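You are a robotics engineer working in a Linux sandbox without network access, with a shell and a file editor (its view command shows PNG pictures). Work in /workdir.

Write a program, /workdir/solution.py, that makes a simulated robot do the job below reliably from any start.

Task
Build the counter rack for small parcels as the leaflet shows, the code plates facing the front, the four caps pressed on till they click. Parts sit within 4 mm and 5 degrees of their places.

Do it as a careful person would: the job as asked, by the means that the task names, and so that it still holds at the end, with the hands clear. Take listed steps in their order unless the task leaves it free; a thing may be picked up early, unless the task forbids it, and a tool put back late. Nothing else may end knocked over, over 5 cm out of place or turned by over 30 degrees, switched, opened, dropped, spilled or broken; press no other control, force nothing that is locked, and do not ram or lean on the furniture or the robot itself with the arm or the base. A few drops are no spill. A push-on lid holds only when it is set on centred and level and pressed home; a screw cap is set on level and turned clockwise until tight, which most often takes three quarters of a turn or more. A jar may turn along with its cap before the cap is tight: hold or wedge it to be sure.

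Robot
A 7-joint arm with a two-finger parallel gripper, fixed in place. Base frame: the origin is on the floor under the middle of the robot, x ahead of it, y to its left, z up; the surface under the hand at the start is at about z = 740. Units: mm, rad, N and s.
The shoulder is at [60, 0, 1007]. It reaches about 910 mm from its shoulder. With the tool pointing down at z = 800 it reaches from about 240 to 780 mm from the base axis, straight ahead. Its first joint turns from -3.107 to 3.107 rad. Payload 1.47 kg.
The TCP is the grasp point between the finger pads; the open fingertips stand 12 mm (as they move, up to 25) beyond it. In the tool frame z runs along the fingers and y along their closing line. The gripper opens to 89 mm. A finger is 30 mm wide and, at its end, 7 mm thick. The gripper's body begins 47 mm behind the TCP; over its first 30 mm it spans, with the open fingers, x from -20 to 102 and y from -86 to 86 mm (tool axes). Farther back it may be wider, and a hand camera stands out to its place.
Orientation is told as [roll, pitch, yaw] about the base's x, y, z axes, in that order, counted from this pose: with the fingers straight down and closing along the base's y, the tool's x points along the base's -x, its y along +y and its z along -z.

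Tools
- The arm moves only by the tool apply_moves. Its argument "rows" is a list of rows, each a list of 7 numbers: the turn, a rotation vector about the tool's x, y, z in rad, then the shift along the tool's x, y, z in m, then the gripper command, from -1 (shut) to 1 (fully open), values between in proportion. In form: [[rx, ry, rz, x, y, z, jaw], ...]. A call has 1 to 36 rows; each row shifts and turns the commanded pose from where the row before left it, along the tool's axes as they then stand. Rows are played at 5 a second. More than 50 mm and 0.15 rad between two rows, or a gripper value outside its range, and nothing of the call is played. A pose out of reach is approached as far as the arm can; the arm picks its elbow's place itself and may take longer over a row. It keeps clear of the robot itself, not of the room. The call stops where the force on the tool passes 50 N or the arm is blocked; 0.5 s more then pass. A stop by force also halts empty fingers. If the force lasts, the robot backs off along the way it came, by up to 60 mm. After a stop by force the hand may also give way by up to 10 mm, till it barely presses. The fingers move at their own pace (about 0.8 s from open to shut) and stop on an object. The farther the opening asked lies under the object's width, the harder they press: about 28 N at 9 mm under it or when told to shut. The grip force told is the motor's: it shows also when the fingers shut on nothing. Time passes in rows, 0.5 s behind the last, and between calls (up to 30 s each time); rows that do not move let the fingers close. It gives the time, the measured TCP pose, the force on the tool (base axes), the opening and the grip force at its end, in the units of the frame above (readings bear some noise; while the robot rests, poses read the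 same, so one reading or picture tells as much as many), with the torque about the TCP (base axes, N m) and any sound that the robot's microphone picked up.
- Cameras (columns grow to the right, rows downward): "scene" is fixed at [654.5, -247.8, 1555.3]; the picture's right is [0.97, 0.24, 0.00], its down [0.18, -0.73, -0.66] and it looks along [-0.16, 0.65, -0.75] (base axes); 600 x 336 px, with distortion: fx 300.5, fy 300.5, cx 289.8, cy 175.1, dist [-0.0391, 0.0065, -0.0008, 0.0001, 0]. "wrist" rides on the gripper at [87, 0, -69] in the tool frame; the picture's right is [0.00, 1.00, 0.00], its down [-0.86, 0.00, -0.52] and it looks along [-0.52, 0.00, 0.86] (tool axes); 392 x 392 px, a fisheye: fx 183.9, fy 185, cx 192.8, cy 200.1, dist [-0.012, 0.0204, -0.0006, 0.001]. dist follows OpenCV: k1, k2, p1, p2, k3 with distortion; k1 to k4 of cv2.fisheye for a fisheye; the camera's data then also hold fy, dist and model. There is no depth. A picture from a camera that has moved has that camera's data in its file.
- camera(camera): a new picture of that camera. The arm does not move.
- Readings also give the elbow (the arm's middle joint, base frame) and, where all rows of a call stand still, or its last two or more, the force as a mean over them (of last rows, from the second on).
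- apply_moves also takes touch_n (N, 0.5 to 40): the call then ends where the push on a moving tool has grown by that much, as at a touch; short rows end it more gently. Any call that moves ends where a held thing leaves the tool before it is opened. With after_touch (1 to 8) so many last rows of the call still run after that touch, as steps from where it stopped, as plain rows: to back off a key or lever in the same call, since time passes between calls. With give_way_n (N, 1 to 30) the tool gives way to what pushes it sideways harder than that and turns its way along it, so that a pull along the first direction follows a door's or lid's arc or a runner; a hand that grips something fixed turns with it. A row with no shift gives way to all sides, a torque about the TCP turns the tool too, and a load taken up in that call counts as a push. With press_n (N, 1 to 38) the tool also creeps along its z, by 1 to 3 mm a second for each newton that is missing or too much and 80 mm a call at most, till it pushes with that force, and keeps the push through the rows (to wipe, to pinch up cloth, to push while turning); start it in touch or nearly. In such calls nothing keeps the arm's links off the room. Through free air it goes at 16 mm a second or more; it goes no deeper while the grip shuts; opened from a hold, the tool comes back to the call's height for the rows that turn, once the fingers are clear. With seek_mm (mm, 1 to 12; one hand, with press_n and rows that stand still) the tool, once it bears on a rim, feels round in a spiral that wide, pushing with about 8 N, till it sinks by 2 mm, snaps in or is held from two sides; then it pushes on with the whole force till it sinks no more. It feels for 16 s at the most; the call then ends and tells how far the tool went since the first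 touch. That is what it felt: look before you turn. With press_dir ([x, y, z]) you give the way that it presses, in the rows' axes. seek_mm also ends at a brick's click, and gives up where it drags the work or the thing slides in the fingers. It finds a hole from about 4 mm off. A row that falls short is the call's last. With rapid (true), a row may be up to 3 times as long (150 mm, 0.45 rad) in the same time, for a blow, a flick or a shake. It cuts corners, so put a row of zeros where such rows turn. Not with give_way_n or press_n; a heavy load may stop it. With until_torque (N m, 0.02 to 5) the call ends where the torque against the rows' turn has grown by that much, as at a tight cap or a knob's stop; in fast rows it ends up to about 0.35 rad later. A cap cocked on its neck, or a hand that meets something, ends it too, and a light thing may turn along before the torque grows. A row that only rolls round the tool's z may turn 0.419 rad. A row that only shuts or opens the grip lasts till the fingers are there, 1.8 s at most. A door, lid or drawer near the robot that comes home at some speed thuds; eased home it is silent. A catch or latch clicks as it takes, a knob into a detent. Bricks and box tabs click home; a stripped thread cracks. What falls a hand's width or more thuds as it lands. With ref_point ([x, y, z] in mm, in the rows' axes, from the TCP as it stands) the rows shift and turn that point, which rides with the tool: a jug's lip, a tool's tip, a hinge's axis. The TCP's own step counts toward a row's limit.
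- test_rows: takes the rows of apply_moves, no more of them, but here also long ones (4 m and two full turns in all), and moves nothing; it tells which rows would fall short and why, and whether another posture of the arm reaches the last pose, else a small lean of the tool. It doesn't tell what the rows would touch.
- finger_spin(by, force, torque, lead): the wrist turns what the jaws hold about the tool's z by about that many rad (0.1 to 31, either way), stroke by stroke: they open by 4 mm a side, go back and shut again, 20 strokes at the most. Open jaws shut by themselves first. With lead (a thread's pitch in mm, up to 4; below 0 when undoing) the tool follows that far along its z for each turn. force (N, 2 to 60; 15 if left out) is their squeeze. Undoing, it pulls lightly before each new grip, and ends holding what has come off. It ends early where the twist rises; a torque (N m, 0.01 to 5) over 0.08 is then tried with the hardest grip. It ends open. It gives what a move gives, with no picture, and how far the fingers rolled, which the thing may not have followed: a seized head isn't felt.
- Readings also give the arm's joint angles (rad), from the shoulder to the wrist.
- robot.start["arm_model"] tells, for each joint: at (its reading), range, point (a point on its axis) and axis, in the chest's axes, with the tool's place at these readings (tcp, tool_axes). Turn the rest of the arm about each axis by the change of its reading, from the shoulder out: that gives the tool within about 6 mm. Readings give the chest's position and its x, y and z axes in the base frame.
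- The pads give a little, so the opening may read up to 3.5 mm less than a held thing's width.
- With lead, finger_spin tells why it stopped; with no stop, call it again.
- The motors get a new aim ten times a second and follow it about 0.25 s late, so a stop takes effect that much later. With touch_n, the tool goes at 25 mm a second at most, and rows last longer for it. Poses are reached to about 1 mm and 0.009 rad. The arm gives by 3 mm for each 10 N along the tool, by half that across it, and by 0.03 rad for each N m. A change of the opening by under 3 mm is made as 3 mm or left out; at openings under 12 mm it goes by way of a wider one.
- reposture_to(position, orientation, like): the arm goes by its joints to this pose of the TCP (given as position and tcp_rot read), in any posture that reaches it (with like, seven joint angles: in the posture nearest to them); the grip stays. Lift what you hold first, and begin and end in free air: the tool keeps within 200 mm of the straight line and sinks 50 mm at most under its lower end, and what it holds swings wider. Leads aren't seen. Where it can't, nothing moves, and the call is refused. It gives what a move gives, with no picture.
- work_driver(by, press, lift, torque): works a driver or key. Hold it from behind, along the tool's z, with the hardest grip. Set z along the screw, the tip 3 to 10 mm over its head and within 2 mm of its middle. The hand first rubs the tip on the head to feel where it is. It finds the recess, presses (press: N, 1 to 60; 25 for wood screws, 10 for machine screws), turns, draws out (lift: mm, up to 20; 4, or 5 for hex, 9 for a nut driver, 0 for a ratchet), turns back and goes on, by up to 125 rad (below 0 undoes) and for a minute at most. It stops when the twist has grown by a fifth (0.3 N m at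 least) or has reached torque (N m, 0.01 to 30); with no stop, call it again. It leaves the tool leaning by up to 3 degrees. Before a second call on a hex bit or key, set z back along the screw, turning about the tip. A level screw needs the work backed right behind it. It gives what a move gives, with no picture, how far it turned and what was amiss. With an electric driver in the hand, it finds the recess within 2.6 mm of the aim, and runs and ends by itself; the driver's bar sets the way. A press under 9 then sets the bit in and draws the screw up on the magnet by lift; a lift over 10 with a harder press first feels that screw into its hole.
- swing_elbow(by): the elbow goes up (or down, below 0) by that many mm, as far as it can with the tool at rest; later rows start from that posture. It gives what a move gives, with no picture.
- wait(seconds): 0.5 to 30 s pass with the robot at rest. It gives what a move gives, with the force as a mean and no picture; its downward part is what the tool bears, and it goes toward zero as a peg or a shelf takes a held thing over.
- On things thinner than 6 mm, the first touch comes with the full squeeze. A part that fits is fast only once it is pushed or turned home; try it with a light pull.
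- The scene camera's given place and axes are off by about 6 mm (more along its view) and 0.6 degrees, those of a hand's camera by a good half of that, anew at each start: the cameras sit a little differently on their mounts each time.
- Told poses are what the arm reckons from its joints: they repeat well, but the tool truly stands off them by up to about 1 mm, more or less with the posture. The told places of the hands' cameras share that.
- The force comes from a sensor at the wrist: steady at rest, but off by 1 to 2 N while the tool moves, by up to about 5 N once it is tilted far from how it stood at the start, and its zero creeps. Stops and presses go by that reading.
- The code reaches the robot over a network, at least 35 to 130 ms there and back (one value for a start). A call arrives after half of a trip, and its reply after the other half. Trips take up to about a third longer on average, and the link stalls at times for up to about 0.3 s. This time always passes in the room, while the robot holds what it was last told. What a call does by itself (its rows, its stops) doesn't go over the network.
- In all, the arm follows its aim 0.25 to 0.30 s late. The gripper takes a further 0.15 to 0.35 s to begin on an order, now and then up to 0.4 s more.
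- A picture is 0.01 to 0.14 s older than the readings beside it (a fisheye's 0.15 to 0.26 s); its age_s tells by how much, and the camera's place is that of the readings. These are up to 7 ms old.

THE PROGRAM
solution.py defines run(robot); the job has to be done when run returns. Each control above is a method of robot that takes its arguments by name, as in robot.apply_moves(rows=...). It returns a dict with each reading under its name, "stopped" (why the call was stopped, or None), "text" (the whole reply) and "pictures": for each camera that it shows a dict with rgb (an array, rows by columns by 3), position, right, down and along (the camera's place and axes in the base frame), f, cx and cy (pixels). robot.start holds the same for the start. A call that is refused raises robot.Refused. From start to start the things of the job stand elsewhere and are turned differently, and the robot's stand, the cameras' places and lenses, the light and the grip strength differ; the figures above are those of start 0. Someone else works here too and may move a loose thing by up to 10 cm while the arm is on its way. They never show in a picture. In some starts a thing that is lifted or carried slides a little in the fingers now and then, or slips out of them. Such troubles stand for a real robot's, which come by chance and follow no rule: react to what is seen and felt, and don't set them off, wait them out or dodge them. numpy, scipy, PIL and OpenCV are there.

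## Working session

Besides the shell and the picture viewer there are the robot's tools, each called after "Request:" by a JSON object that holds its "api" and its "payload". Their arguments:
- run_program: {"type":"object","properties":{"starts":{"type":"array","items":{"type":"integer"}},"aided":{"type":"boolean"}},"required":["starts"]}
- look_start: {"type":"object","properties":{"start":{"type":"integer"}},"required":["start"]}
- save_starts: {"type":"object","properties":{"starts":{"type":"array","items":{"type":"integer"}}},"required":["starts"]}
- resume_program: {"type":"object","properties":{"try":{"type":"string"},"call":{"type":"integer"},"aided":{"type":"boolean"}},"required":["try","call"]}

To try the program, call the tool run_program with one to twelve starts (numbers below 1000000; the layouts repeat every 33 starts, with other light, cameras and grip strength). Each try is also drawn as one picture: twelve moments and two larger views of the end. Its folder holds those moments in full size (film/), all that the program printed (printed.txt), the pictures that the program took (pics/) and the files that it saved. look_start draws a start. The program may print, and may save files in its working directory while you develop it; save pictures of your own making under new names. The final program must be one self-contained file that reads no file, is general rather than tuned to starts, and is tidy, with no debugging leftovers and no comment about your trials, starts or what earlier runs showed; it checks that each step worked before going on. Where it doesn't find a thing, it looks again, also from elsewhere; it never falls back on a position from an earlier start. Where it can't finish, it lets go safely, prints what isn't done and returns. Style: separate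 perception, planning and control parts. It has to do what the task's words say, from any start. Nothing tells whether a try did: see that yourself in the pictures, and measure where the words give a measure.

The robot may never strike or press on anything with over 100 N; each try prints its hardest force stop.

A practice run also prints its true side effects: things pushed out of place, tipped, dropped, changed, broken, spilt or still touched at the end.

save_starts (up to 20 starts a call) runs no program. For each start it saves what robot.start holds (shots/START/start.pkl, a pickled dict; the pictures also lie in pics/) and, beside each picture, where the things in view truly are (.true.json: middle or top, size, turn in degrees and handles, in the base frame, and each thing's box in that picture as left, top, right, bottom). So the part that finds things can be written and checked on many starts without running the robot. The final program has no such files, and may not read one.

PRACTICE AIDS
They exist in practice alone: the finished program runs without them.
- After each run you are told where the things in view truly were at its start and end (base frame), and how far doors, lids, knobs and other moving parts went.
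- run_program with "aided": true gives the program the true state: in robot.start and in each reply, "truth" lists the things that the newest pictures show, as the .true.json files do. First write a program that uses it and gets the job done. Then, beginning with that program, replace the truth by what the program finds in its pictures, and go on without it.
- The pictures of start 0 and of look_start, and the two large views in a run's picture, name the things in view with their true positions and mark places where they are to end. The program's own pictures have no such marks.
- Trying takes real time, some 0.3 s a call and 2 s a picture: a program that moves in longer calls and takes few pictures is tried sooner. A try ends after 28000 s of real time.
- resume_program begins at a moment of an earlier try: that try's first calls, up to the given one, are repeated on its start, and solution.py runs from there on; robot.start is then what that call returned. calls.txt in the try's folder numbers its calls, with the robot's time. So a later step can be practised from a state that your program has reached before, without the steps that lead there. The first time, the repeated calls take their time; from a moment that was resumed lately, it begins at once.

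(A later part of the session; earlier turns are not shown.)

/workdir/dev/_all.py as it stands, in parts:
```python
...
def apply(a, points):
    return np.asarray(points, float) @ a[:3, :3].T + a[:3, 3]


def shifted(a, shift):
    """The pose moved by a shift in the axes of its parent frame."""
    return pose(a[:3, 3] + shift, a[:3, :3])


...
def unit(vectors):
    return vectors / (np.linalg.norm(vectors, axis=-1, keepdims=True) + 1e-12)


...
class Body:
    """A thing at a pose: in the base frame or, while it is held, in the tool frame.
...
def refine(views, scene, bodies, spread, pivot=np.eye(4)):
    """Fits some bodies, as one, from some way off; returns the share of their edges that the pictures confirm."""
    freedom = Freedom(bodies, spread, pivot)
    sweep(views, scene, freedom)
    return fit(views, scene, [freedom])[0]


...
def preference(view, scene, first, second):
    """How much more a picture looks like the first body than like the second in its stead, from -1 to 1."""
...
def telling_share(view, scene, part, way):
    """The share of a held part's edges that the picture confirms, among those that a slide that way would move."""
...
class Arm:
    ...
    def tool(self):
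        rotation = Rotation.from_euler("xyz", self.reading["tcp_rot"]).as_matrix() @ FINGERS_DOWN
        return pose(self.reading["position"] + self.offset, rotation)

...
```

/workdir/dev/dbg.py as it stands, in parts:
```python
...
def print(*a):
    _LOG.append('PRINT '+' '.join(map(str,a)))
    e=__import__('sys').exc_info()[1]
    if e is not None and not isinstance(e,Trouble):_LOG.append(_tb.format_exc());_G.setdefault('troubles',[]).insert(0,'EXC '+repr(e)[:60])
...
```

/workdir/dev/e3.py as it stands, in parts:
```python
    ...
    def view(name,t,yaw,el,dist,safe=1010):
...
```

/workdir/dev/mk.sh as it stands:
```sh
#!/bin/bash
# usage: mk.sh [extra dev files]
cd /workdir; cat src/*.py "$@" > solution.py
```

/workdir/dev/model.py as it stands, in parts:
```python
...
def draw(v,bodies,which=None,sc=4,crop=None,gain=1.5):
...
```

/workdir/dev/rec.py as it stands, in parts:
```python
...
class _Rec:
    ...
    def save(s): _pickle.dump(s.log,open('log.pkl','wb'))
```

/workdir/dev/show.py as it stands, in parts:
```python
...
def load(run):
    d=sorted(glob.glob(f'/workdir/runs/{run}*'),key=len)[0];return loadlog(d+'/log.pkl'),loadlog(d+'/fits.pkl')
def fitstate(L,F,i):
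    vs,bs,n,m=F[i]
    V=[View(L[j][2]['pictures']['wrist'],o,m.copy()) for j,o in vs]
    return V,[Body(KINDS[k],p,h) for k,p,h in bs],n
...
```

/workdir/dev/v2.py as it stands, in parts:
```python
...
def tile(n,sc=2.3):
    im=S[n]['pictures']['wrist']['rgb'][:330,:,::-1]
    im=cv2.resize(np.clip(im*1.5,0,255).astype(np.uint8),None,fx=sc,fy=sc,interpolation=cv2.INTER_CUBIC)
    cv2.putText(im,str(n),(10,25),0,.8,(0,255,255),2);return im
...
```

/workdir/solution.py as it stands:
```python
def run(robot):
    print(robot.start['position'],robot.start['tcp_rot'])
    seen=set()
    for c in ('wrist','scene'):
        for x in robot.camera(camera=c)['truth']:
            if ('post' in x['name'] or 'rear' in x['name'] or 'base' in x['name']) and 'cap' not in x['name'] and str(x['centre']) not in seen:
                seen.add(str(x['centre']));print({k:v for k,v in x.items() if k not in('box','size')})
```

```bash
cd /workdir; cat dev/show.py; cat dev/t_slid.py; cat dev/dbg.py; ls -d runs/* 2>/dev/null | tail -3; ls
```

```text
# usage: show.py RUN fit# [fit#...]   (overlay of the last view of each fit; 'p12' = plain picture of call 12)
exec(open('/workdir/dev/common.py').read())
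KINDS={k.name:k for k in globals().copy().values() if isinstance(k,Kind)}
def load(run):
    d=sorted(glob.glob(f'/workdir/runs/{run}*'),key=len)[0];return loadlog(d+'/log.pkl'),loadlog(d+'/fits.pkl')
def fitstate(L,F,i):
    vs,bs,n,m=F[i]
    V=[View(L[j][2]['pictures']['wrist'],o,m.copy()) for j,o in vs]
    return V,[Body(KINDS[k],p,h) for k,p,h in bs],n
if __name__=='__main__':
    L,F=load(sys.argv[1]);out=[];sc=int(os.environ.get('SC',2));crop=eval(os.environ.get('CROP','(0,20,392,330)'))
    for a in sys.argv[2:]:
        if a[0]=='p':
            im=list(L[int(a[1:])][2]['pictures'].values())[-1]['rgb'].astype(np.float32)*1.3
            out.append(cv2.resize(im,None,fx=sc,fy=sc,interpolation=cv2.INTER_CUBIC)[crop[1]*sc:crop[3]*sc,crop[0]*sc:crop[2]*sc]);continue
        V,B,n=fitstate(L,F,int(a));out.append(draw(V[-1],B,sc,crop,B[:n]))
    save(tile(out,int(os.environ.get('COLS',2))),'a.png')
exec(open('/workdir/dev/show.py').read().split("if __name__")[0])
import re
for d in sorted(glob.glob('/workdir/runs/0[34]*_start*')):
    if not os.path.exists(d+'/fits.pkl'):continue
    lines=open(d+'/log.txt').read().split('\n')
    ev=[i for i,l in enumerate(lines) if ' SLID ' in l and 'held' in l]
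    if not ev:continue
    try:L,F=load(os.path.basename(d))
    except Exception as e:continue
    for i in ev:
        m=re.search(r'fit#(\d+) held (.*) SLID (\S+) tell (\S+) \((.*)\)',lines[i]);k=int(m[1])
        V,B,n=fitstate(L,F,k);view=V[-1];part=B[0];down=unit(-view.tool[2,:3]*[1,0,1])
        old=Body(part.kind,view.tool@shifted(part.pose,-down*float(m[3])))
        p=preference(view,B[1:],Body(part.kind,view.tool@part.pose),old)
        nxt=next((l for l in lines[i+1:] if 'LOWER' in l or 'TROUBLE' in l or ' SLID ' in l),'')
        nxt=re.sub(r'^\[.*?\] +|q \[.*|fit#\d+ held|tell.*| out of the fingers','',nxt)
        print(os.path.basename(d)[1:].replace('start',''),k,m[2][:7],m[3],m[4],'pref %.2f'%p,'|',nxt.replace(m[2],'')[:30])


# ---- development hooks ----
import pickle as _pickle, traceback as _tb, time as _time
_pr=print
def print(*a):
    _LOG.append('PRINT '+' '.join(map(str,a)))
    e=__import__('sys').exc_info()[1]
    if e is not None and not isinstance(e,Trouble):_LOG.append(_tb.format_exc());_G.setdefault('troubles',[]).insert(0,'EXC '+repr(e)[:60])
np.set_printoptions(precision=1,suppress=True,linewidth=200)
_LOG=[];_FITS=[];_G={}
def _p(*a):
    _LOG.append(f"[{len(_G['rec'].log)-1:3d} {_G['job'].arm.reading.get('clock',0):5.0f}] "+' '.join(str(x) for x in a))
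class _Rec:
    def __init__(s,robot):
        s._r=robot;s.start=dict(robot.start);s.Refused=robot.Refused
        if 'wrist' not in s.start.get('pictures',{}):s.start['pictures']=robot.camera(camera='wrist')['pictures']
        s.log=[('start',{},s.start)]
    def __getattr__(s,name):
        f=getattr(s._r,name)
        def call(**kw):
            r=f(**kw);s.log.append((name,kw,r));return r
        return call
def _tw(t): return '('+' '.join(f'{v:.1f}' for v in t[:3])+' | '+' '.join(f'{v:.1f}' for v in np.degrees(t[3:]))+')'
_fit=fit
def fit(views,scene,freedoms,*a,**k):
    r=_fit(views,scene,freedoms,*a,**k)
    if _G.get('verbose'):
        _FITS.append(([(v.index,round(v.opening)) for v in views],[(b.kind.name,b.pose,b.held) for b in list(dict.fromkeys([b for f in freedoms for b in f.bodies]+list(scene)))],sum(len(f.bodies) for f in freedoms),views[0].mount.copy()))
        _p(f'  fit#{len(_FITS)-1}',*[f"{f.bodies[0].kind.name}{'*'*f.bodies[0].held} {s:.2f} {_tw(f.twist)};" for f,s in zip(freedoms,r)])
    return r
_vi=View.__init__
def _vinit(s,picture,opening,mount):
    _vi(s,picture,opening,mount);s.index=len(_G['rec'].log)-1;s.opening=opening
View.__init__=_vinit
_follow=Arm.follow
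def _fol(s,tools,**k):
    r=_follow(s,tools,**k)
    if _G.get('verbose') and (r or 'touch_n' in k):
        _p('  follow',k,'stop:',str(r)[11:17]+str(r)[19:40] if r else None,'left',_tw(twist_between(tools[-1],s.tool)) if len(tools) else '','F',s.force,'w',s.opening,s.reading.get('heard',''))
    return r
Arm.follow=_fol
def _wrap(cls,name,after):
    f=getattr(cls,name)
    def g(s,*a,**k):
        r=f(s,*a,**k);after(s,r,*a,**k);return r
    setattr(cls,name,g)
def _aft_survey(s,r):
    _G['verbose']=True
    if s.overviews==1:_p('mount',_tw(s.arm.mount),'offset',s.arm.offset)
    _p('SURVEY',*[f"{b.kind.name[:7]} {b.middle[0]:.0f},{b.middle[1]:.0f},{b.middle[2]:.0f} {np.degrees(yaw_of(b.pose)):.0f}/{np.degrees(lean_of(b.pose)):.0f};" for b in s.scene.bodies if b.carrier is None or 'plate' in b.kind.name])
_wrap(Job,'survey',_aft_survey)
def _pl(p): return 'step' if p in _G['job'].steps else (p.holder.kind.name if p.holder else 'table')+str(np.round(p.target[:3,3]))+' up'+str(np.round(p.target[2,:3],1))
def _aft_approach(s,r,part,goal):
    g=s.grasp;t=part.pose@g.tool
    _p('GRASP',part.kind.name,'at',g.grip.at[:3,3],'out',g.grip.at[:3,2],'w',g.grip.width,'tilt',round(np.degrees(g.tilt)),'slant',round(np.degrees(np.arccos(-t[2,2]))),'depth',round(g.depth,1),'open',g.opening,'->',_pl(g.place))
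_wrap(Job,'approach',_aft_approach)
_wrap(Job,'take',lambda s,r,*a,**k:_p('TOOK',s.held.kind.name,'w',s.arm.opening,'F',s.arm.force,'q',np.array(s.arm.reading['joint angles'])[[2,6]]))
_wrap(Job,'lower',lambda s,r,step,goal:_p('LOWER',step.kind.name,r,'height %.1f'%(s.arm.tool[2,3]-goal[2,3]),'q',np.array(s.arm.reading['joint angles'])[[2,6]],s.arm.heard.strip()))
_STATES={};_HUNTS=[]
def _state(s):
    B=s.scene.bodies;ix=lambda b:None if b is None else B.index(b)
    return dict(bodies=[(b.kind.name,b.pose,ix(b.carrier)) for b in B],leads=[b.leads.copy() for b in B],steps=[(ix(t.part),t.symmetry) for t in s.steps],mount=s.arm.mount.copy(),offsets=s.arm.offsets[-9:],table=np.packbits(s.scene.table),shape=s.scene.table.shape,last={k.name:v.pose for k,v in s.scene.last_seen.items()},strays=[ix(b) for b in s.strays if b in B],surveyed=s.surveyed)
def _aft_adv(s,r,step):
    if step.part:_p('SEATED',step.kind.name,_tw(twist_between(s.base.pose@step.seat,step.part.pose@inverse(step.symmetry))))
    _STATES[len(_G['rec'].log)-1]=_state(s)
_wrap(Job,'advance',_aft_adv)
_wrap(Job,'back_off',lambda s,r:s.parts_found and not s.held and _STATES.__setitem__(len(_G['rec'].log)-1,_state(s)))
_wrap(Job,'set_aside',lambda s,r,part,*a:_p('SET ASIDE',part.kind.name,part.middle))
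_wrap(Job,'slide',lambda s,r,part,shift,tool,top:_p('SLIDE',part.kind.name,shift,'drag' if top else 'push','slant',round(np.degrees(np.arccos(-tool[2,2])))))
_wrap(Job,'press',lambda s,r,*a:_p('PRESSED'))
_wrap(Arm,'raise_elbow',lambda s,r:_p('ELBOW',np.array(s.reading['joint angles'])[2]))
_wrap(Arm,'take_posture',lambda s,r,t,j:(_p('POSTURE',r,np.array(s.reading['joint angles']),s.reading['stopped']),_G.setdefault('troubles',[]).append('posture')))
def _hb(e): return f"{e[0]:.2f} {e[1].middle.round()} up{e[1].pose[:3,2]}"
def _aft_parts(h,r,around,radius,likely):
    _HUNTS.append(dict(views=[(v.index,round(v.opening)) for v in h.views],kind=h.kind.name,bodies=[(b.kind.name,b.pose,b.held) for b in h.bodies],mount=h.views[0].mount.copy(),table=np.packbits(_G['job'].scene.table),around=around,radius=radius,likely=likely,found=[(m,b.pose) for m,b in r]))
    _p(f'  hunt#{len(_HUNTS)-1}',h.kind.name,'r',round(radius),'; '.join(_hb(e) for e in r[:3]))
_wrap(Hunt,'parts',_aft_parts)
_wrap(Hunt,'right_way_round',lambda h,r,p,last:(_HUNTS[-1].update(final=r[1].pose,last=last.pose),_p('  EXAMINED',_hb(r))))
_wf=weigh_flips
def weigh_flips(views,scene,part):
    b,l=part.pose,part.leads.copy();_wf(views,scene,part)
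    if l[1:].min()<3:_p('  flips',part.kind.name,np.round(l[1:],2).tolist(),'->',np.round(part.leads[1:],2).tolist(),'FLIPPED'*bool(gap(b,part.pose)[1]>1))
_rh=refine_held
def refine_held(view,scene,part,grasp):
    v=_G.get('verbose');_G['verbose']=False;b=grasp.hold
    r=_rh(view,scene,part,grasp);_G['verbose']=v
    _FITS.append(([(view.index,round(view.opening))],[(b.kind.name,b.pose,b.held) for b in list(dict.fromkeys([part]+list(scene)))],1,view.mount.copy()))
    _p(f'  fit#{len(_FITS)-1} held',part.kind.name,'SLID' if abs(r)>3 else 'slid','%.1f'%r,'tell %.2f'%telling_share(view,scene,part,unit(-view.tool[2,:3]*[1,0,1])),_tw(twist_between(b@grasp.pads,part.pose@grasp.pads)))
    if abs(r)>3:_G.setdefault('troubles',[]).append(f'slid {part.kind.name} {r:.0f}')
    return r
_sv=Job.survey
def _surv(s):
    _G['verbose']=False
    try:_sv(s)
    finally:_G['verbose']=True
Job.survey=_surv
_ti=Trouble.__init__
def _tinit(s,*a):
    _ti(s,*a);_p('TROUBLE',*a);_G.setdefault('troubles',[]).append(str(a[0])[4:44])
Trouble.__init__=_tinit
_ji=Job.__init__
def _jinit(s,robot):
    _G['job']=s;_ji(s,robot)
    if _G.get('resume'):
        S=_G['resume'];K={k.name:k for k in globals().copy().values() if isinstance(k,Kind)}
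        B=s.scene.bodies=[Body(K[n],p) for n,p,_ in S['bodies']]
        for b,(_,_,c) in zip(B,S['bodies']):b.carrier=None if c is None else B[c]
        for b,l in zip(B,S.get('leads',[])):b.leads=l
        s.steps=leaflet_steps(s.base);s.scene.last_seen={K[k]:Body(K[k],v if v.ndim==2 else pose(v)) for k,v in S['last'].items()};s.strays=[B[i] for i in S['strays']]
        for t,(i,y) in zip(s.steps,S['steps']):t.part,t.symmetry=(None if i is None else B[i]),y
        s.arm.mount[:]=S['mount'];s.arm.offsets=list(S['offsets']);s.arm.aim=s.arm.tool
        s.scene.table=np.unpackbits(S['table'])[:np.prod(S['shape'])].reshape(S['shape'])
        s.parts_found=s.plates_read=True;s.surveyed=S['surveyed'];_G['verbose']=True
Job.__init__=_jinit
_run=run
def run(robot):
    _G['rec']=rec=_Rec(robot);t=_time.process_time()
    try: _run(rec)
    except Exception as e:
        _LOG.append(_tb.format_exc());_pr('EXC',repr(e)[:200])
    j=_G['job']
    _pr('seated',sum(bool(s.part) for s in j.steps),'calls',len(rec.log),'cpu',round(_time.process_time()-t),'troubles',[f'{k[:34]}*{v}' for k,v in collections.Counter(_G.get('troubles',[])).items()][:12])
    open('log.txt','w').write('\n'.join(_LOG)+'\n')
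    _pickle.dump(rec.log,open('log.pkl','wb'));_pickle.dump(_FITS,open('fits.pkl','wb'));_pickle.dump(_STATES,open('states.pkl','wb'));_pickle.dump(_HUNTS,open('hunts.pkl','wb'))
runs/048_start221
runs/048_start222
runs/049_start221
dev
pics
runs
shots
solution.py
src
src_v1
start0
```

```bash
cd /workdir; cat src/30_camera*; sed -n 1,110p src/60_planner*
```

```text
# ======================================================================================
# Perception: cameras and the fit of shapes to the edges in their pictures
# ======================================================================================

CAMERA_MOUNT = pose((86.8, 0.0, -69.3), turn(np.array([-0.4262, -0.4262, 1.5290])))
LUMA = np.array([0.299, 0.587, 0.114], np.float32)
SIDE_SHADE = 0.55
FISHEYE_RADIUS = 190.0
PIXEL_NOISE = 0.5
ARM_SLACK = np.repeat([0.35, 0.0005], 3)
MOUNT_SPREAD = np.repeat([3.5, 0.007], 3)


class View:
    """One picture of the wrist camera, with that camera and the hand as they then stood."""

    def __init__(self, picture, opening, mount):
        self.image = picture["rgb"].astype(np.float32)
        self.focus = np.array([picture["f"], picture["fy"]])
        self.centre = np.array([picture["cx"], picture["cy"]])
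        self.distortion = np.array(picture["dist"], float)
        axes = np.array([picture["right"], picture["down"], picture["along"]]).T
        self.told = pose(picture["position"], Rotation.from_matrix(axes).as_matrix())
        self.tool = self.told @ inverse(CAMERA_MOUNT)
        self.mount = mount
        self.slack = np.zeros(6)
        self.hand = Body(None, np.eye(4), True, hand_shape(round(opening)))

    @property
    def camera(self):
        return nudged(self.told, self.mount + self.slack)

    def place(self, body):
        """The body's pose as the camera has it; what is held shares the slack of the arm."""
        if not body.held:
            return body.pose
        return self.camera @ inverse(nudged(self.told, self.mount)) @ self.tool @ body.pose

    def bent(self, angle):
        """How far from the picture's middle the fisheye shows an angle off its axis, in focal lengths."""
        square, k = np.minimum(angle, 1.3) ** 2, self.distortion
        return angle * (1 + square * (k[0] + square * (k[1] + square * (k[2] + square * k[3]))))

    def pixels(self, local):
        """Pixels of points given in the camera's own frame."""
        radius = np.hypot(local[..., 0], local[..., 1]) + 1e-9
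        return local[..., :2] * (self.bent(np.arctan2(radius, local[..., 2])) / radius)[..., None] * self.focus + self.centre

    def project(self, points):
        return self.pixels(apply(inverse(self.camera), points))

    def rays(self, pixels):
        """The lines of sight of the pixels, in the base frame."""
        flat, angles = (pixels - self.centre) / self.focus, np.linspace(0, 1.7, 200)
        angle = np.interp(np.linalg.norm(flat, axis=-1, keepdims=True), self.bent(angles), angles)
        return np.concatenate([unit(flat) * np.sin(angle), np.cos(angle)], -1) @ self.camera[:3, :3].T

    def shows(self, pixels, margin=3.0):
        inside = ((pixels > margin) & (pixels < np.array(self.image.shape[1::-1]) - 1 - margin)).all(-1)
        return inside & (np.linalg.norm(pixels - self.centre, axis=-1) < FISHEYE_RADIUS - margin)

    def sample(self, pixels, image=None):
        """The picture's values at any array of pixels."""
        image = self.image if image is None else image
        flat = pixels.reshape(-1, 2).astype(np.float32)
        count = len(flat)
        grid = np.resize(flat, (count // 1024 + 1, 1024, 2))
        values = cv2.remap(image, grid, None, cv2.INTER_LINEAR, borderMode=cv2.BORDER_REPLICATE)
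        return values.reshape(-1, *image.shape[2:])[:count].reshape(*pixels.shape[:-1], *image.shape[2:])

    def render(self, bodies, points):
        """Depth, expected colour and owner (-1: table) along the lines of sight to the points."""
        eye = self.camera[:3, 3]
        directions = unit(points - eye)
        depth = (TABLE_Z - eye[2]) / np.minimum(directions[:, 2], -1e-3)
        colour, owner = np.tile(np.array(TABLE, float), (len(points), 1)), np.full(len(points), -1)
        for index, body in enumerate(bodies):
            at = self.place(body)
            origin, rays = apply(inverse(at), eye), directions @ at[:3, :3]
            reach, blocks, faces = body.shape.cast(origin, rays)
            hit = reach < depth
            upward = (body.shape.normals[blocks[hit], faces[hit]] @ at[2, :3]).clip(-0.3, 1)
            shade = SIDE_SHADE + (1 - SIDE_SHADE) * upward
            shade[body.shape.in_hole(origin + rays[hit] * reach[hit, None])] *= 0.3
            colour[hit] = body.shape.colours[blocks[hit]] * shade[:, None]
            depth[hit], owner[hit] = reach[hit], index
        return depth, colour, owner


class Outline:
    """The pieces of a body's edges that a view should show, with the change of colour over each.

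    Bright steel mirrors its surroundings, so that the change over its edges is not known and left at zero.
    """

    def __init__(self, view, body, scene):
        self.view, self.body = view, body
        at, eye = view.place(body), view.camera[:3, 3]
        points, spans = body.shape.edge_points, body.shape.edge_spans
        world, along = apply(at, points), spans @ at[:3, :3].T
        length = np.linalg.norm(view.project(world + along / 2) - view.project(world - along / 2), axis=1)
        keep = view.shows(view.project(world)) & (length > 0.8)
        points, spans, world, along, length = (a[keep] for a in (points, spans, world, along, length))
        across = unit(np.cross(along, world - eye))
        distance = np.linalg.norm(world - eye, axis=1)
        bodies = [body] + [b for b in scene if b is not body] + [view.hand]
        sides = [world + across * (distance * angle)[:, None] for angle in (-3e-4, 3e-4, -5e-3, 5e-3)]
        depth, colour, owner = (a.reshape(4, len(points), *a.shape[1:])
                                for a in view.render(bodies, np.concatenate(sides)))
        keep = ((owner[:2] == 0) & (np.abs(depth[:2] - distance) < 1.0)).any(0)
        keep &= (owner != len(bodies) - 1).all(0)
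        shadow = np.where(depth[:2] > distance + 3, 0.8, 1.0)[..., None]
        near, far = colour[:2] * shadow, colour[2:] * shadow
        change = (near[1] - near[0] + far[1] - far[0]) / (near.sum(0) + far.sum(0) + 40) * 2
        mirror = (body.shape.colours == STEEL).all() & ~body.shape.in_hole(points, 0.1)
        change[mirror] = 0
        contrast = np.where(mirror, 0.4, np.linalg.norm(change, axis=1))
        keep &= contrast > 0.2
        self.points, self.spans = points[keep], spans[keep]
        self.across = across[keep] @ at[:3, :3]
        self.change = change[keep]
        self.weight = np.minimum(contrast[keep], 0.7) / 0.7 * np.minimum(length[keep], 6) / 6

    def __len__(self):
        return len(self.points)

    def locate(self):
        """Pixels of the pieces, with their spans and normals in the picture."""
        to_camera = inverse(self.view.camera) @ self.view.place(self.body)
        middle, ahead, aside = (self.view.pixels(apply(to_camera, self.points + step))
                                for step in (0, self.spans * 0.01, self.across * 0.1))
        span = (ahead - middle) * 100
        normal = unit(span[:, ::-1] * [1, -1])
        return middle, span, normal * np.sign(((aside - middle) * normal).sum(1))[:, None]

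    def responses(self, window):
        """How well the picture matches each piece at offsets across it (in half pixels).

        Brightness places an edge sharply; where the two sides differ in hue, the hue tells if it is the right one.
        """
        middle, span, normal = self.locate()
        steps = np.arange(-int(2 * window) - 4, int(2 * window) + 5) / 2
        pixels = (middle[:, None, None] + normal[:, None, None] * steps[:, None, None]
                  + span[:, None, None] * np.array([-0.3, -0.1, 0.1, 0.3])[:, None])
        profile = self.view.sample(pixels).mean(2)
        light = profile @ LUMA
        slope = 1.7 * (light[:, 4:-2] - light[:, 2:-4]) / (light.mean(1, keepdims=True) + 12)
        hue = self.change - self.change.mean(1, keepdims=True)
        tint = np.linalg.norm(hue, axis=1, keepdims=True) + 1e-6
        jump = 2 * (profile[:, 6:] - profile[:, :-6]) / (profile[:, 6:] + profile[:, :-6] + 20)
        jump = (jump * hue[:, None]).sum(-1) / tint
        by_hue = (jump / (0.4 * tint)).clip(0, 1) * (np.abs(slope) + jump / 4)
        by_light = np.where(self.change.any(1)[:, None], slope * np.sign(self.change @ LUMA)[:, None], np.abs(slope))
        response = by_light + (by_hue - by_light) * ((tint - 0.2) / 0.15).clip(0, 1)
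        return steps[3:-3], response * self.view.shows(pixels[:, 3:-3, 0], 0), middle, normal

    def match(self, window):
        """Finds the picture's edge next to each piece."""
        steps, response, middle, self.normal = self.responses(window)
        before, here, after = response[:, :-2], response[:, 1:-1], response[:, 2:]
        peaks = np.where((here >= before) & (here > after), here.clip(0, None), 0)
        best = (np.sqrt(peaks) * np.exp(-0.7 * (steps[1:-1] / window) ** 2)).argmax(1)
        rows = np.arange(len(self))
        a, b, c = before[rows, best], here[rows, best], after[rows, best]
        self.offset = steps[1:-1][best] + (0.25 * (c - a) / np.maximum(2 * b - a - c, 1e-6)).clip(-0.3, 0.3)
        self.strength = ((peaks[rows, best] - 0.03) / 0.1).clip(0, 1)
        self.found = middle + self.normal * self.offset[:, None]

    def linearise(self):
        """Misses in pixels, and their slopes for a twist of the body and of the camera."""
        to_camera = inverse(self.view.camera) @ self.view.place(self.body)
        local = apply(to_camera, self.points)
        here = self.view.pixels(local)
        slope = np.stack([((self.view.pixels(local + axis * 0.01) - here) * self.normal).sum(1)
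                          for axis in np.eye(3)], 1) * 100
        own = slope @ to_camera[:3, :3]
        return (((here - self.found) * self.normal).sum(1), np.c_[own, np.cross(self.points, own)],
                -np.c_[slope, np.cross(local, slope)])

    def agreement(self):
        """Weight of the pieces that lie on an edge of the picture, and of all pieces."""
        self.match(1.5)
        return (self.weight * self.strength * np.exp(-(self.offset / 0.9) ** 4)).sum(), self.weight.sum()

# ======================================================================================
# Planning: grasps and routes
# ======================================================================================


class Relief:
    """The height of the highest thing over each spot, with everything widened by a margin.

    What hangs above the ceiling is left out.
    """

    CELL = 2.0

    def __init__(self, bodies, margin, floor=TABLE_Z, ceiling=np.inf):
        self.top = np.full((MAP_SIZE[::-1] / self.CELL).astype(int), floor, np.float32)
        blocks = [corners for body in bodies if not body.held for corners in apply(body.pose, body.shape.corners)
                  if corners[:, 2].min() < ceiling]
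        for corners in sorted(blocks, key=lambda corners: corners[:, 2].max()):
            cells = np.rint((corners[:, :2] - MAP_CORNER) / self.CELL).astype(np.int32)
            cv2.fillConvexPoly(self.top, cv2.convexHull(cells), max(floor, corners[:, 2].max()))
        size = 2 * int(margin / self.CELL) + 1
        self.top = cv2.dilate(self.top, cv2.getStructuringElement(cv2.MORPH_ELLIPSE, (size, size)))

    def heights(self, points):
        """How far each point is over the relief."""
        return points[..., 2] - map_at(self.top, points)

    def clearance(self, tools, points=np.zeros((1, 3))):
        """The least height over the relief of points that ride on each of the tool poses."""
        tools = np.reshape(tools, (-1, 4, 4)).astype(np.float32)
        return float(self.heights((tools[:, :3, :3] @ points.T.astype(np.float32) + tools[:, :3, 3:]).swapaxes(1, 2)).min())

    def lifted(self, tool, points, room):
        """The tool pose raised, if need be, until the points have that much room under them."""
        return shifted(tool, Z * max(0.0, room - self.clearance(tool, points)))


class Grasp:
    """One way to hold a part: a grip, taken so deep, from one side, with the hand tilted along the pads."""

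    PAD = np.stack(np.meshgrid(np.linspace(-15, 15, 31), [0], np.arange(0.0, -70, -1)), -1).reshape(-1, 3)

    def __init__(self, grip, depth, flip, tilt):
        self.grip, self.depth, self.tilt = grip, depth, tilt
        slant, frame = turn(Y * tilt) @ FINGERS_DOWN, grip.at @ flat_pose(0, 0, 0, flip)
        tip = 15 * abs(np.sin(tilt)) - depth
        pad = self.PAD @ slant.T + Z * tip
        bite = pad[pad[:, 2] <= 0].mean(0)
        self.pads = frame @ pose(Z * bite[2], slant)
        self.tool = frame @ pose((-bite[0], 0, tip), slant) @ pose(-Z * fingertip_reach(grip.width))
        self.opening = self.release = self.place = self.symmetry = self.hold = None

    def between_pads(self, held):
        """A part's pose in the tool frame, centred and squared up as the flat pads leave it."""
        meant = inverse(self.tool) @ self.pads
        return nudged(meant, twist_between(meant, held @ self.pads) * [1, 0, 1, 0, 1, 0]) @ inverse(self.pads)

    def fouls(self, shape):
        """Whether the hand, behind its fingers, would meet the part."""
        skin = hand_shape(30).skin
        points = apply(self.tool, skin[skin[:, 2] < -35])
        return ((points > shape.low - 6) & (points < shape.high + 6)).all(1).any()

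    def withdrawn(self, at, room):
        """The tool drawn back along its fingers from a part at that pose, till they are clear of its top."""
        return at @ self.tool @ pose(-Z * (self.depth + room) / np.cos(self.tilt))

    def widest_opening(self, at, relief):
        """How far the fingers can open round a part at that pose and still come and go; None: not at all."""
        way = [between(at @ self.tool, self.withdrawn(at, 25), share) for share in (0, 0.25, 0.5, 1)]
        if relief.clearance(way[0], hand_shape(round(self.grip.width + 2)).skin) < 0.2:
            return None
        openings = (round(self.grip.width + room) for room in (22, 15, 9, 6))
        return next((opening for opening in openings if relief.clearance(way, hand_shape(opening).skin) > 0.2), None)


@functools.cache
def grasps_at(grip, shape):
    grasps = (Grasp(grip, depth, flip, tilt) for depth in grip.depths for flip in (0, np.pi)
              for tilt in np.radians(range(-60, 61, 10)))
    return [grasp for grasp in grasps if not grasp.fouls(shape)]


class Transfer:
    """The cheapest chain of grasps that takes a part to a goal, by way of places to rest it if need be.

    Each grasp has a cost at each pose of the part; reach and room are tested only where a chain counts on them.
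    """

    STEEPEST, PER_MOVE, MOST_MOVES = np.radians(66), 3.0, 5

    def __init__(self, planner, part, grips, goal, rests, bodies):
        self.planner, self.part = planner, part
        others = [body for body in bodies if body is not part]
        self.bare, self.tight, self.wide = (Relief(others, margin) for margin in (0, 2, 8))
        self.grasps = [grasp for grip in grips for grasp in grasps_at(grip, part.shape)]
        self.stops = [(None, None)] + [(place, symmetry) for place in (goal, *rests) for symmetry in part.kind.symmetries]
        self.poses = np.array([part.pose] + [place.target @ symmetry for place, symmetry in self.stops[1:]])
        self.goals = np.array([place is goal for place, _ in self.stops])
        self.own = np.array([abs(g.tilt) + (g.grip.depths[0] - g.depth) / 10 + (g.grip not in part.kind.grips)
                             + np.linalg.norm(g.grip.at[:2, 3]) / 30 for g in self.grasps]) + self.PER_MOVE
        tools = self.poses[:, None] @ np.array([grasp.tool for grasp in self.grasps])
        slant = np.arccos(np.clip(-tools[..., 2, 2], -1, 1))
        self.costs = np.where(slant < self.STEEPEST, slant + 4 * (slant - 0.8).clip(0), np.inf)
        self.costs += [[0.12 * gap(part.pose, at)[1]] for at in self.poses]
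        by_an_end = [abs(grasp.grip.at[0, 3]) > 60 for grasp in self.grasps]
        self.costs[np.ix_([bool(place and place.supports) for place, _ in self.stops], by_an_end)] = np.inf
        for failed in planner.failures:
            self.costs[0] += [2.0 * (np.dot(gap(failed, tool), (1 / 15, 3)) < 1) for tool in tools[0]]
        self.reach_tested, self.openings = set(), {}
```

```bash
cd /workdir; for r in 031_start26 047_start9 048_start221; do echo == $r; grep -n -A14 "GRASP rear beam" runs/$r/log.txt | cut -c1-200 | head -24; done; sed -n 1,260p src/20_parts* | grep -n "Kind(" | cut -c1-200; nproc
```

```text
== 031_start26
150:[190   399] GRASP rear beam at [ 0.  0. 26.] out [0. 0. 1.] w 11.8 tilt 0 slant 0 depth 8.5 open 34 -> step
151-[192   403]   follow {'step': 5, 'touch_n': 5} stop: None left (0.0 -0.0 0.5 | -0.1 -0.0 -0.1) F [-0.3  0.1  0. ] w 34.0 
152-[194   407]   follow {'step': 12, 'touch_n': 10} stop: None left (-0.1 0.0 0.1 | -0.0 -0.0 -0.0) F [ 0.  -0.2 -1.1] w 12.0 
153-[195   407]   fit#59 held rear beam slid -0.0 tell 0.77 (-0.5 0.2 -0.0 | 0.0 0.0 -0.1)
154-[195   407] TOOK rear beam w 12.0 F [ 0.  -0.2 -1.1] q [0.3 1.6]
155-[197   407] FORCED DROP rear beam [ 454.4  414.9 1009.5]
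156-[197   412]   follow {} stop: ing le the tool left (0.4 1.1 -15.9 | 0.1 0.1 0.2) F [-0.2 -0.1 -0.1] w 0.0 
157-[199   417] TROUBLE the rear beam slipped out of the fingers
158-PRINT Looking again: the rear beam slipped out of the fingers.
159-[210   431]   hunt#2 rear beam r 220 1.00 [408. 391. 821.] up[0. 0. 1.]; 0.90 [406. 391. 819.] up[-0.   0.1  1. ]; 0.85 [407. 395. 804.] up[-0.1 -0.2 -1. ]
160-[218   466]   hunt#3 rear beam r 158 0.92 [427. 377. 815.] up[-0. -0.  1.]; 0.86 [410. 389. 818.] up[0. 0. 1.]; 0.85 [410. 389. 816.] up[0.1 0.2 1. ]
161-[218   466]   flips rear beam [0.23, 0.0, 0.23] -> [2.05, 1.89, 0.07] 
162-[218   466]   EXAMINED 0.92 [427. 377. 815.] up[-0. -0.  1.]
163-[218   466] SURVEY base 437,392,761 -37/0; leaflet 653,463,872 -44/0; tray 623,159,747 -45/0; stand 307,573,754 135/0; green c 392,333,773 -37/0; purple  607,68,763 -45/0; shelf p 143,491,764 45/0
164-[220   490]   fit#60 rear beam 0.65 (-0.5 -0.0 -0.0 | 0.0 -0.0 -0.0);
--
166:[220   490] GRASP rear beam at [ 0.  0. 26.] out [0. 0. 1.] w 11.8 tilt 0 slant 0 depth 8.5 open 34 -> step
167-[222   494]   follow {'step': 5, 'touch_n': 5} stop: None left (-0.1 -0.7 -0.4 | 0.0 -0.1 0.1) F [-0.3  0.1 -0.6] w 34.0 
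168-[224   498]   follow {'step': 12, 'touch_n': 10} stop: None left (-0.0 -0.1 -0.1 | 0.0 -0.1 0.1) F [ 0.1  0.  -1.2] w 12.0 
169-[225   498]   fit#61 held rear beam slid -0.6 tell 0.44 (-0.2 0.1 -0.6 | -0.0 -0.2 -0.0)
170-[225   498] TOOK rear beam w 12.0 F [ 0.1  0.  -1.2] q [0.2 1.5]
171-[227   502]   fit#62 base 0.72 (0.3 -0.8 -0.3 | 0.0 -0.0 -0.1);
172-[227   502]   fit#63 post 0.12 (-0.0 -0.0 -0.0 | 0.0 -0.0 -0.0); post 0.47 (0.2 0.3 0.0 | 0.1 -0.0 -0.0);
173-[227   502]   fit#64 held rear beam slid -0.6 tell 0.48 (-0.2 0.2 -0.6 | -0.0 -0.2 0.0)
== 047_start9
152:[200   433] GRASP rear beam at [ 0.  0. 26.] out [0. 0. 1.] w 11.8 tilt 0 slant 0 depth 8.5 open 34 -> step
153-[202   436]   follow {'step': 5, 'touch_n': 5} stop: None left (0.4 0.3 -0.8 | 0.1 -0.2 -0.2) F [-0.5  0.1  0.4] w 34.0 
154-[204   440]   follow {'step': 12, 'touch_n': 10} stop: None left (-0.0 0.0 0.1 | 0.0 -0.0 -0.1) F [-0.8  0.5 -1.3] w 11.9 
155-[205   440]   fit#59 held rear beam slid -1.3 tell 0.18 (-0.2 0.1 -1.3 | -0.0 -0.1 0.1)
156-[205   440] TOOK rear beam w 11.9 F [-0.8  0.5 -1.3] q [0.2 1.5]
157-[207   444]   fit#60 base 0.69 (0.7 0.3 -0.1 | -0.0 -0.0 0.0);
158-[207   444]   fit#61 post 0.05 (-0.0 -0.0 -0.0 | 0.0 -0.0 0.0); post 0.56 (-0.2 0.1 -0.0 | 0.1 0.2 0.0);
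159-[207   444]   fit#62 held rear beam slid -1.1 tell 0.30 (1.5 0.2 -1.1 | 0.0 -0.1 0.2)
160-[209   449]   follow {'step': 5, 'touch_n': 4} stop: None left (0.0 -0.2 -0.1 | -0.2 -0.1 -0.1) F [-1.   0.2 -1. ] w 11.9 
161-[210   449]   fit#63 base 0.72 (0.3 -0.0 0.1 | -0.0 0.0 -0.0);
162-[210   449]   fit#64 post 0.06 (-0.0 -0.0 -0.0 | 0.0 -0.0 0.0); post 0.57 (-0.1 0.1 0.2 | -0.0 0.1 0.0);
163-[210   449]   fit#65 held rear beam slid -0.3 tell 0.15 (-0.3 0.4 -0.3 | 0.0 -0.4 0.3)
164-[211   452]   follow {'step': 5, 'touch_n': 4} stop: None left (0.2 -0.3 0.4 | 0.3 -0.0 -0.1) F [-1.   0.4 -1. ] w 11.9 
165-[212   454]   follow {'step': 4, 'touch_n': 3} stop: row 3:he force on the tool  left (1.0 -0.3 -98.9 | 0.1 -0.1 0.1) F [-0.8  0.2 -1. ] w 11.9 
166-[212   454] LOWER rear beam False height 91.4 q [0.2 1.6] 
--
202:[284   705] GRASP rear beam at [-55.   0.  26.] out [0. 0. 1.] w 11.8 tilt 0 slant 0 depth 8.5 open 34 -> step
203-[286   709]   follow {'step': 5, 'touch_n': 5} stop: None left (0.0 0.1 0.4 | -0.3 -0.1 -0.1) F [-1.2  0.1 -0.2] w 34.0 
204-[288   714]   follow {'step': 12, 'touch_n': 10} stop: None left (0.0 0.1 -0.4 | -0.0 0.1 -0.0) F [-0.9  0.2 -1. ] w 11.9 
205-[289   714]   fit#74 held rear beam slid -0.5 tell 0.78 (0.3 0.1 -0.5 | 0.0 0.1 0.0)
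206-[289   714] TOOK rear beam w 11.9 F [-0.9  0.2 -1. ] q [0.3 1.1]
207-[291   718]   fit#75 base 0.72 (-0.8 -0.5 -0.2 | 0.0 0.0 -0.1);
208-[291   718]   fit#76 post 0.00 (0.0 0.0 0.0 | 0.0 0.0 0.0); post 0.49 (0.0 0.0 0.0 | -0.0 -0.0 0.0);
209-[291   718]   fit#77 held rear beam slid -0.4 tell 0.69 (0.2 0.1 -0.4 | -0.0 0.0 0.1)
== 048_start221
135:[169   333] GRASP rear beam at [ 0.  0. 26.] out [0. 0. 1.] w 11.8 tilt 0 slant 0 depth 8.5 open 34 -> step
136-[171   336]   follow {'step': 5, 'touch_n': 5} stop: None left (0.5 -0.2 0.0 | 0.0 0.0 -0.2) F [0.  0.  0.3] w 34.0 
137-[173   340]   follow {'step': 12, 'touch_n': 10} stop: None left (-0.4 0.4 -0.1 | 0.0 -0.1 -0.1) F [ 0.1 -0.1 -0.7] w 12.0 
138-[174   340]   fit#58 held rear beam slid -0.5 tell 0.22 (-0.2 -0.1 -0.5 | -0.0 -0.0 0.1)
139-[174   340] TOOK rear beam w 12.0 F [ 0.1 -0.1 -0.7] q [ 0.3 -1.7]
140-[176   348]   fit#59 base 0.66 (0.7 0.1 -0.5 | 0.0 -0.0 -0.0);
141-[176   348]   fit#60 post 0.59 (-0.3 -0.2 -0.1 | 0.0 -0.1 -0.0); post 0.50 (-0.1 0.1 -0.0 | 0.0 0.1 -0.0);
142-[176   348]   fit#61 held rear beam slid 0.3 tell 0.21 (0.1 0.3 0.3 | -0.0 -0.0 0.1)
143-[178   352]   follow {'step': 5, 'touch_n': 4} stop: None left (0.1 0.0 0.1 | -0.2 0.1 0.2) F [ 0.1  0.1 -0.6] w 12.0 
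144-[179   352]   fit#62 base 0.67 (0.2 -0.1 -0.4 | 0.0 -0.0 -0.0);
145-[179   352]   fit#63 post 0.55 (0.0 -0.1 0.0 | 0.0 0.0 -0.0); post 0.42 (0.0 -0.0 0.0 | 0.1 0.0 -0.0);
146-[179   352]   fit#64 held rear beam slid 0.8 tell 0.32 (0.3 0.3 0.8 | -0.0 0.1 0.1)
147-[180   356]   follow {'step': 5, 'touch_n': 4} stop: None left (0.0 0.1 0.1 | -0.2 0.2 0.2) F [ 0.1 -0.2 -0.7] w 12.0 
148-[181   357]   follow {'step': 4, 'touch_n': 3} stop: row 4:he force on the tool  left (-1.0 -0.1 -98.0 | 0.0 0.2 0.0) F [ 0.3  0.  -0.5] w 12.0 
149-[181   357] LOWER rear beam False height 89.8 q [0.2 1.3] 
--
168:[212   459] GRASP rear beam at [-125.2   11.9    3. ] out [0. 1. 0.] w 23.8 tilt 30 slant 3 depth 5.2 open 46 -> table[421. 379. 752.] up[0. 1. 0.]
169-[214   463]   follow {'step': 5, 'touch_n': 5} stop: None left (0.5 0.4 0.5 | 0.0 0.0 -0.1) F [0.  0.  0.4] w 46.0 
170-[216   473]   follow {'step': 12, 'touch_n': 10} stop: None left (-0.6 -0.5 -0.2 | -0.3 -0.0 -0.0) F [-0.3 -0.1 -0.4] w 23.9 
171-[217   473]   fit#70 held rear beam slid -0.2 tell 0.41 (0.9 0.0 -0.2 | 0.0 -0.1 0.1)
172-[217   473] TOOK rear beam w 23.9 F [-0.3 -0.1 -0.4] q [0.2 0.1]
173-[219   479]   fit#71 held rear beam slid -0.2 tell 0.81 (0.4 0.1 -0.0 | -0.1 -0.3 0.2)
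174-[221   483]   follow {'step': 5, 'touch_n': 4} stop: None left (-0.7 0.1 -0.5 | 0.3 -0.1 -0.0) F [ 0.   0.1 -0.4] w 23.9 
175-[222   483]   fit#72 held rear beam slid -0.3 tell 0.83 (0.5 0.1 -0.0 | -0.1 -0.3 0.2)
177:    return Kind(name, blocks, 1, [Grip((x, 0, BEAM_HEIGHT), Y, 11.8, (8.5,)) for x in (0, -25, 25)],
182:    return Kind(name, plate_blocks(colour), 1, [Grip((0, 0, 36), Y, 3.9, (22, 16, 9))], card_handles(X, 64, 36, 3.9),
186:BASE = Kind("base", base_blocks(), 1, [Grip((x, 0, SLOT_TOP), X, 11.2, (9,)) for x in LOWER_SLOTS])
189:PANEL = Kind("shelf panel", panel_blocks(), 2, [Grip((x, 0, PANEL_HEIGHT), X, 11.4, (9,)) for x in UPPER_SLOTS])
190:POST = Kind("post", post_blocks(), 4, [Grip(Z * POST_LENGTH, across, 16, (48, 34)) for across in (X, Y)],
194:WIRE_BACK = Kind("wire back", wire_back_blocks(), 2, [Grip((x, 0, 52), Y, 8, (19,)) for x in (0, -15, 15)],
198:DIVIDER = Kind("divider", divider_blocks(), 2,
200:CAP = Kind("cap", cap_blocks(), 4, [Grip(Z * CAP_HEIGHT, across, 23, (11.5,)) for across in (X, Y)],
208:TRAY = Kind("tray", tray_blocks(), stencil=block(97, (-139, -60), (0, 8), BROWN) + block(85, 52, (5, 50), YELLOW))
209:STAND = Kind("stand", stand_blocks(), 2, stencil=block(46, 48, (0, STAND_TOP), BROWN))
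210:TRESTLE = Kind("trestle", block((-75.5, -64.5), 45, (0, 14.8), BROWN) + block((64.5, 75.5), 45, (0, 14.8), BROWN)
212:LEAFLET = Kind("leaflet", leaflet_blocks(), piece=12.0,
2
```

```bash
cd /workdir; dev/mk.sh dev/dbg.py; cat dev/common.py | head -40; cat > dev/t_al.py <<'E'
exec(open('/workdir/dev/show.py').read().split("if __name__")[0])
import re,time,pickle
res=[]
for d in sorted(glob.glob('/workdir/runs/'+sys.argv[1])):
    if not os.path.exists(d+'/fits.pkl'):continue
    lines=open(d+'/log.txt').read().split('\n')
    ev=[i for i,l in enumerate(lines[:-1]) if ' held ' in l and 'fit#' in l and 'TOOK' in lines[i+1]]
    try:L,F=load(os.path.basename(d))
    except Exception as e:continue
    for i in ev:
        k=int(re.search(r'fit#(\d+) held',lines[i])[1])
        V,B,n=fitstate(L,F,k);view=V[-1];part=B[0];down=unit(-view.tool[2,:3]*[1,0,1]);along=np.cross(Y,down)
        res.append((os.path.basename(d),k,part.kind.name,telling_share(view,B,part,along),telling_share(view,B,part,down)))
pickle.dump(res,open(sys.argv[2],'wb'))
for kind in sorted({r[2] for r in res}):
    a=np.array([r[3] for r in res if r[2]==kind]);print(kind,len(a),np.percentile(a,[0,5,25,50,75,100]).round(2))
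print([r for r in res if r[2]=='rear beam' and r[3]<0.3])
E
time python dev/t_al.py '04[278]_*' dev/al.pkl
```

```text
import sys,pickle,glob,json,os,time
sys.path.insert(0,'/workdir')
src=''.join(open(f).read() for f in sorted(glob.glob('/workdir/src/*.py')))
exec(compile(src,'/workdir/dev/_all.py','exec'));open('/workdir/dev/_all.py','w').write(src)
np.set_printoptions(precision=2,suppress=True,linewidth=170)
def loadlog(p): return pickle.load(open(p,'rb'))
def save(img,name,scale=1):
    img=np.clip(img,0,255).astype(np.uint8)
    if scale!=1: img=cv2.resize(img,None,fx=scale,fy=scale,interpolation=cv2.INTER_CUBIC)
    cv2.imwrite('/workdir/dev/'+name,img[...,::-1] if img.ndim==3 else img)
def tile(imgs,cols):
    h=max(i.shape[0] for i in imgs);w=max(i.shape[1] for i in imgs)
    rows=-(-len(imgs)//cols);out=np.zeros((rows*h,cols*w,3),np.float32)
    for k,i in enumerate(imgs):
        if i.ndim==2:i=np.repeat(i[...,None],3,2)
        out[k//cols*h:k//cols*h+i.shape[0],k%cols*w:k%cols*w+i.shape[1]]=i
    return out
def survey_views(n):
    L=loadlog(f'/workdir/runs/009_start{n}/log.pkl');m=np.zeros(6)
    return [View(l[2]['pictures']['wrist'],89,m) for l in L if l[0]=='camera' and l[1]['camera']=='wrist'],L
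SURV=(1,3,6,11,12,13,19,22,25,27,28,30)
def truth_of(L):
    T={}
    for l in L:
        for t in l[2].get('truth') or []:
            T[(t['name'],tuple(np.round(np.array(t['centre'])/3)))]=t
    return list(T.values())
def from_truth(T):
    B=[]
    for t in T:
        n=t['name'];c=t['centre'];y=np.radians(t['yaw']);z=t['foot_top_z'][0]
        sh={'rack base':BASE,'rack post':POST,'front beam':FRONT_BEAM,'rear beam':REAR_BEAM,'shelf panel':PANEL,'wire back':WIRE_BACK,'shelf divider':DIVIDER,'code plate':GREEN_PLATE,'post cap':CAP}.get(n)
        if sh is None: continue
        p=flat_pose(c[0],c[1],z,y);mid=(sh.shape.low+sh.shape.high)/2
        if n=='shelf panel':p[2,3]=c[2]-9.5
        p=p@pose((-mid[0],-mid[1],0))
        B.append(Body(sh,p))
    return B
def draw(view,bodies,sc=2,crop=None,show=None,gain=1.3):
    img=cv2.resize(np.clip(view.image*gain,0,255).astype(np.uint8),None,fx=sc,fy=sc,interpolation=cv2.INTER_CUBIC)
cap 111 [0.36 0.55 0.64 0.73 0.82 0.93]
divider 173 [0.04 0.56 0.65 0.75 0.82 0.97]
front beam 35 [0.48 0.61 0.64 0.67 0.69 0.77]
green code plate 34 [0.23 0.34 0.36 0.42 0.57 0.79]
post 132 [0.31 0.43 0.49 0.54 0.58 0.71]
purple code plate 33 [0.28 0.31 0.38 0.5  0.65 0.93]
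rear beam 36 [0.03 0.32 0.6  0.65 0.67 0.71]
shelf panel 30 [0.57 0.61 0.62 0.65 0.67 0.73]
wire back 31 [0.59 0.63 0.69 0.75 0.77 0.89]
[('047_start9', 59, 'rear beam', np.float64(0.06578155176732423), np.float64(0.18078250530120546)), ('048_start221', 58, 'rear beam', np.float64(0.02971082892314662), np.float64(0.22332942261655997))]
real	0m17.663s
user	0m25.967s
sys	0m1.570s
```

```bash
cd /workdir; time python dev/t_al.py '0[34]*' dev/al.pkl | cut -c1-400; python - <<'E'
import pickle
R=pickle.load(open('/workdir/dev/al.pkl','rb'))
for r in R:
    if r[3]<0.25:print(r[0],r[1],r[2],round(r[3],2),round(r[4],2))
E
```

```text
cap 315 [0.33 0.49 0.62 0.7  0.79 0.95]
divider 502 [0.04 0.51 0.66 0.75 0.83 0.97]
front beam 107 [0.02 0.57 0.63 0.66 0.69 0.77]
green code plate 90 [0.23 0.35 0.38 0.48 0.61 0.86]
post 376 [0.25 0.43 0.49 0.54 0.58 0.74]
purple code plate 109 [0.24 0.33 0.41 0.58 0.69 0.96]
rear beam 105 [0.03 0.41 0.59 0.63 0.67 0.82]
shelf panel 94 [0.15 0.55 0.61 0.65 0.68 0.77]
wire back 91 [0.53 0.62 0.68 0.73 0.77 0.89]
[('034_start29', 77, 'rear beam', np.float64(0.2625634859251085), np.float64(0.4584975991234059)), ('036_start1', 65, 'rear beam', np.float64(0.08325775932612885), np.float64(0.5725858556168687)), ('047_start9', 59, 'rear beam', np.float64(0.06578155176732423), np.float64(0.18078250530120546)), ('048_start221', 58, 'rear beam', np.float64(0.02971082892314662), np.float64(0.22332942261655997))]
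035_start27 68 front beam 0.02 0.12
035_start3 110 shelf panel 0.15 0.11
035_start32 46 divider 0.04 0.01
036_start1 65 rear beam 0.08 0.57
036_start48 93 purple code plate 0.24 0.21
041_start48 70 front beam 0.03 0.09
042_start200 102 divider 0.04 0.04
047_start13 1 green code plate 0.23 0.19
047_start9 59 rear beam 0.07 0.18
048_start221 58 rear beam 0.03 0.22
real	0m49.809s
user	1m17.025s
sys	0m1.823s
```

```bash
cd /workdir; cat > dev/t_al2.py <<'E'
exec(open('/workdir/dev/show.py').read().split("if __name__")[0])
import pickle,time
R=pickle.load(open('/workdir/dev/al.pkl','rb'))
out=[]
for run,k,kind,ta,td in R:
    if ta>float(sys.argv[1]):continue
    L,F=load(run);V,B,n=fitstate(L,F,k);view=V[-1];part=B[0];others=B[1:]
    down=unit(-view.tool[2,:3]*[1,0,1]);along=np.cross(Y,down);t=time.process_time()
    ends=apply(part.pose,part.shape.corners)@along
    tw=[]
    for s in np.arange(max(-100,-ends.max()-12),min(100,12-ends.min()),5.0):
        twin=Body(part.kind,shifted(part.pose,along*s),True)
        refine([view],others,[twin],(1.5,.3,.8,.003,.005,.003))
        tw.append((telling_share(view,others,twin,along),s,twin))
    sh,s,twin=max(tw,key=lambda e:e[0])
    p=preference(view,others,Body(part.kind,view.tool@twin.pose),Body(part.kind,view.tool@part.pose))
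    print(run,k,kind,'%.2f %.2f best %.2f shift %.1f pref %.2f cpu %.1f'%(ta,td,sh,(twin.pose-part.pose)[:3,3]@along,p,time.process_time()-t))
    if ta<0.16:out.append(draw(view,B,1,(0,0,392,392),B[:1]))
save(tile(out,4),'a.png')
E
python dev/t_al2.py 0.33
```

```text
030_start11 57 post 0.25 0.35 best 0.31 shift 9.4 pref 0.18 cpu 3.7
034_start2 138 divider 0.32 0.39 best 0.27 shift 1.4 pref -0.10 cpu 1.3
034_start29 77 rear beam 0.26 0.46 best 0.38 shift -5.9 pref 0.11 cpu 2.3
035_start27 68 front beam 0.02 0.12 best 0.78 shift -61.7 pref 0.76 cpu 9.1
035_start3 101 shelf panel 0.30 0.44 best 0.26 shift -1.7 pref -0.03 cpu 8.2
035_start3 110 shelf panel 0.15 0.11 best 0.15 shift 17.4 pref -0.00 cpu 8.1
035_start32 46 divider 0.04 0.01 best 0.25 shift 42.9 pref -0.21 cpu 1.3
036_start1 65 rear beam 0.08 0.57 best 0.91 shift 36.9 pref 0.72 cpu 8.9
036_start48 93 purple code plate 0.24 0.21 best 0.36 shift -38.4 pref 0.01 cpu 1.0
036_start50 1 green code plate 0.31 0.29 best 0.44 shift -43.0 pref -0.10 cpu 1.0
036_start50 43 post 0.29 0.43 best 0.29 shift 3.5 pref -0.05 cpu 3.7
036_start9 1 green code plate 0.30 0.27 best 0.45 shift -44.6 pref -0.07 cpu 1.0
040_start131 86 purple code plate 0.30 0.29 best 0.33 shift -40.1 pref -0.03 cpu 1.0
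041_start48 70 front beam 0.03 0.09 best 0.55 shift 82.5 pref 0.49 cpu 9.0
041_start51 50 post 0.30 0.33 best 0.58 shift -6.4 pref -0.07 cpu 3.3
041_start51 61 post 0.31 0.39 best 0.43 shift 0.6 pref -0.07 cpu 6.1
042_start200 102 divider 0.04 0.04 best 0.28 shift -64.8 pref -0.42 cpu 1.3
042_start201 87 purple code plate 0.28 0.27 best 0.28 shift 0.1 pref -0.09 cpu 1.0
042_start202 46 post 0.31 0.38 best 0.51 shift 9.3 pref -0.38 cpu 3.7
042_start206 87 purple code plate 0.31 0.31 best 0.40 shift -43.6 pref -0.06 cpu 0.9
047_start13 1 green code plate 0.23 0.19 best 0.39 shift -44.0 pref -0.13 cpu 1.0
047_start9 59 rear beam 0.07 0.18 best 0.77 shift -64.0 pref 0.70 cpu 6.9
048_start214 99 purple code plate 0.30 0.27 best 0.48 shift -39.4 pref 0.01 cpu 1.0
048_start220 84 purple code plate 0.32 0.31 best 0.37 shift 37.7 pref -0.30 cpu 1.1
048_start221 58 rear beam 0.03 0.22 best 0.60 shift 44.8 pref 0.72 cpu 7.0
```

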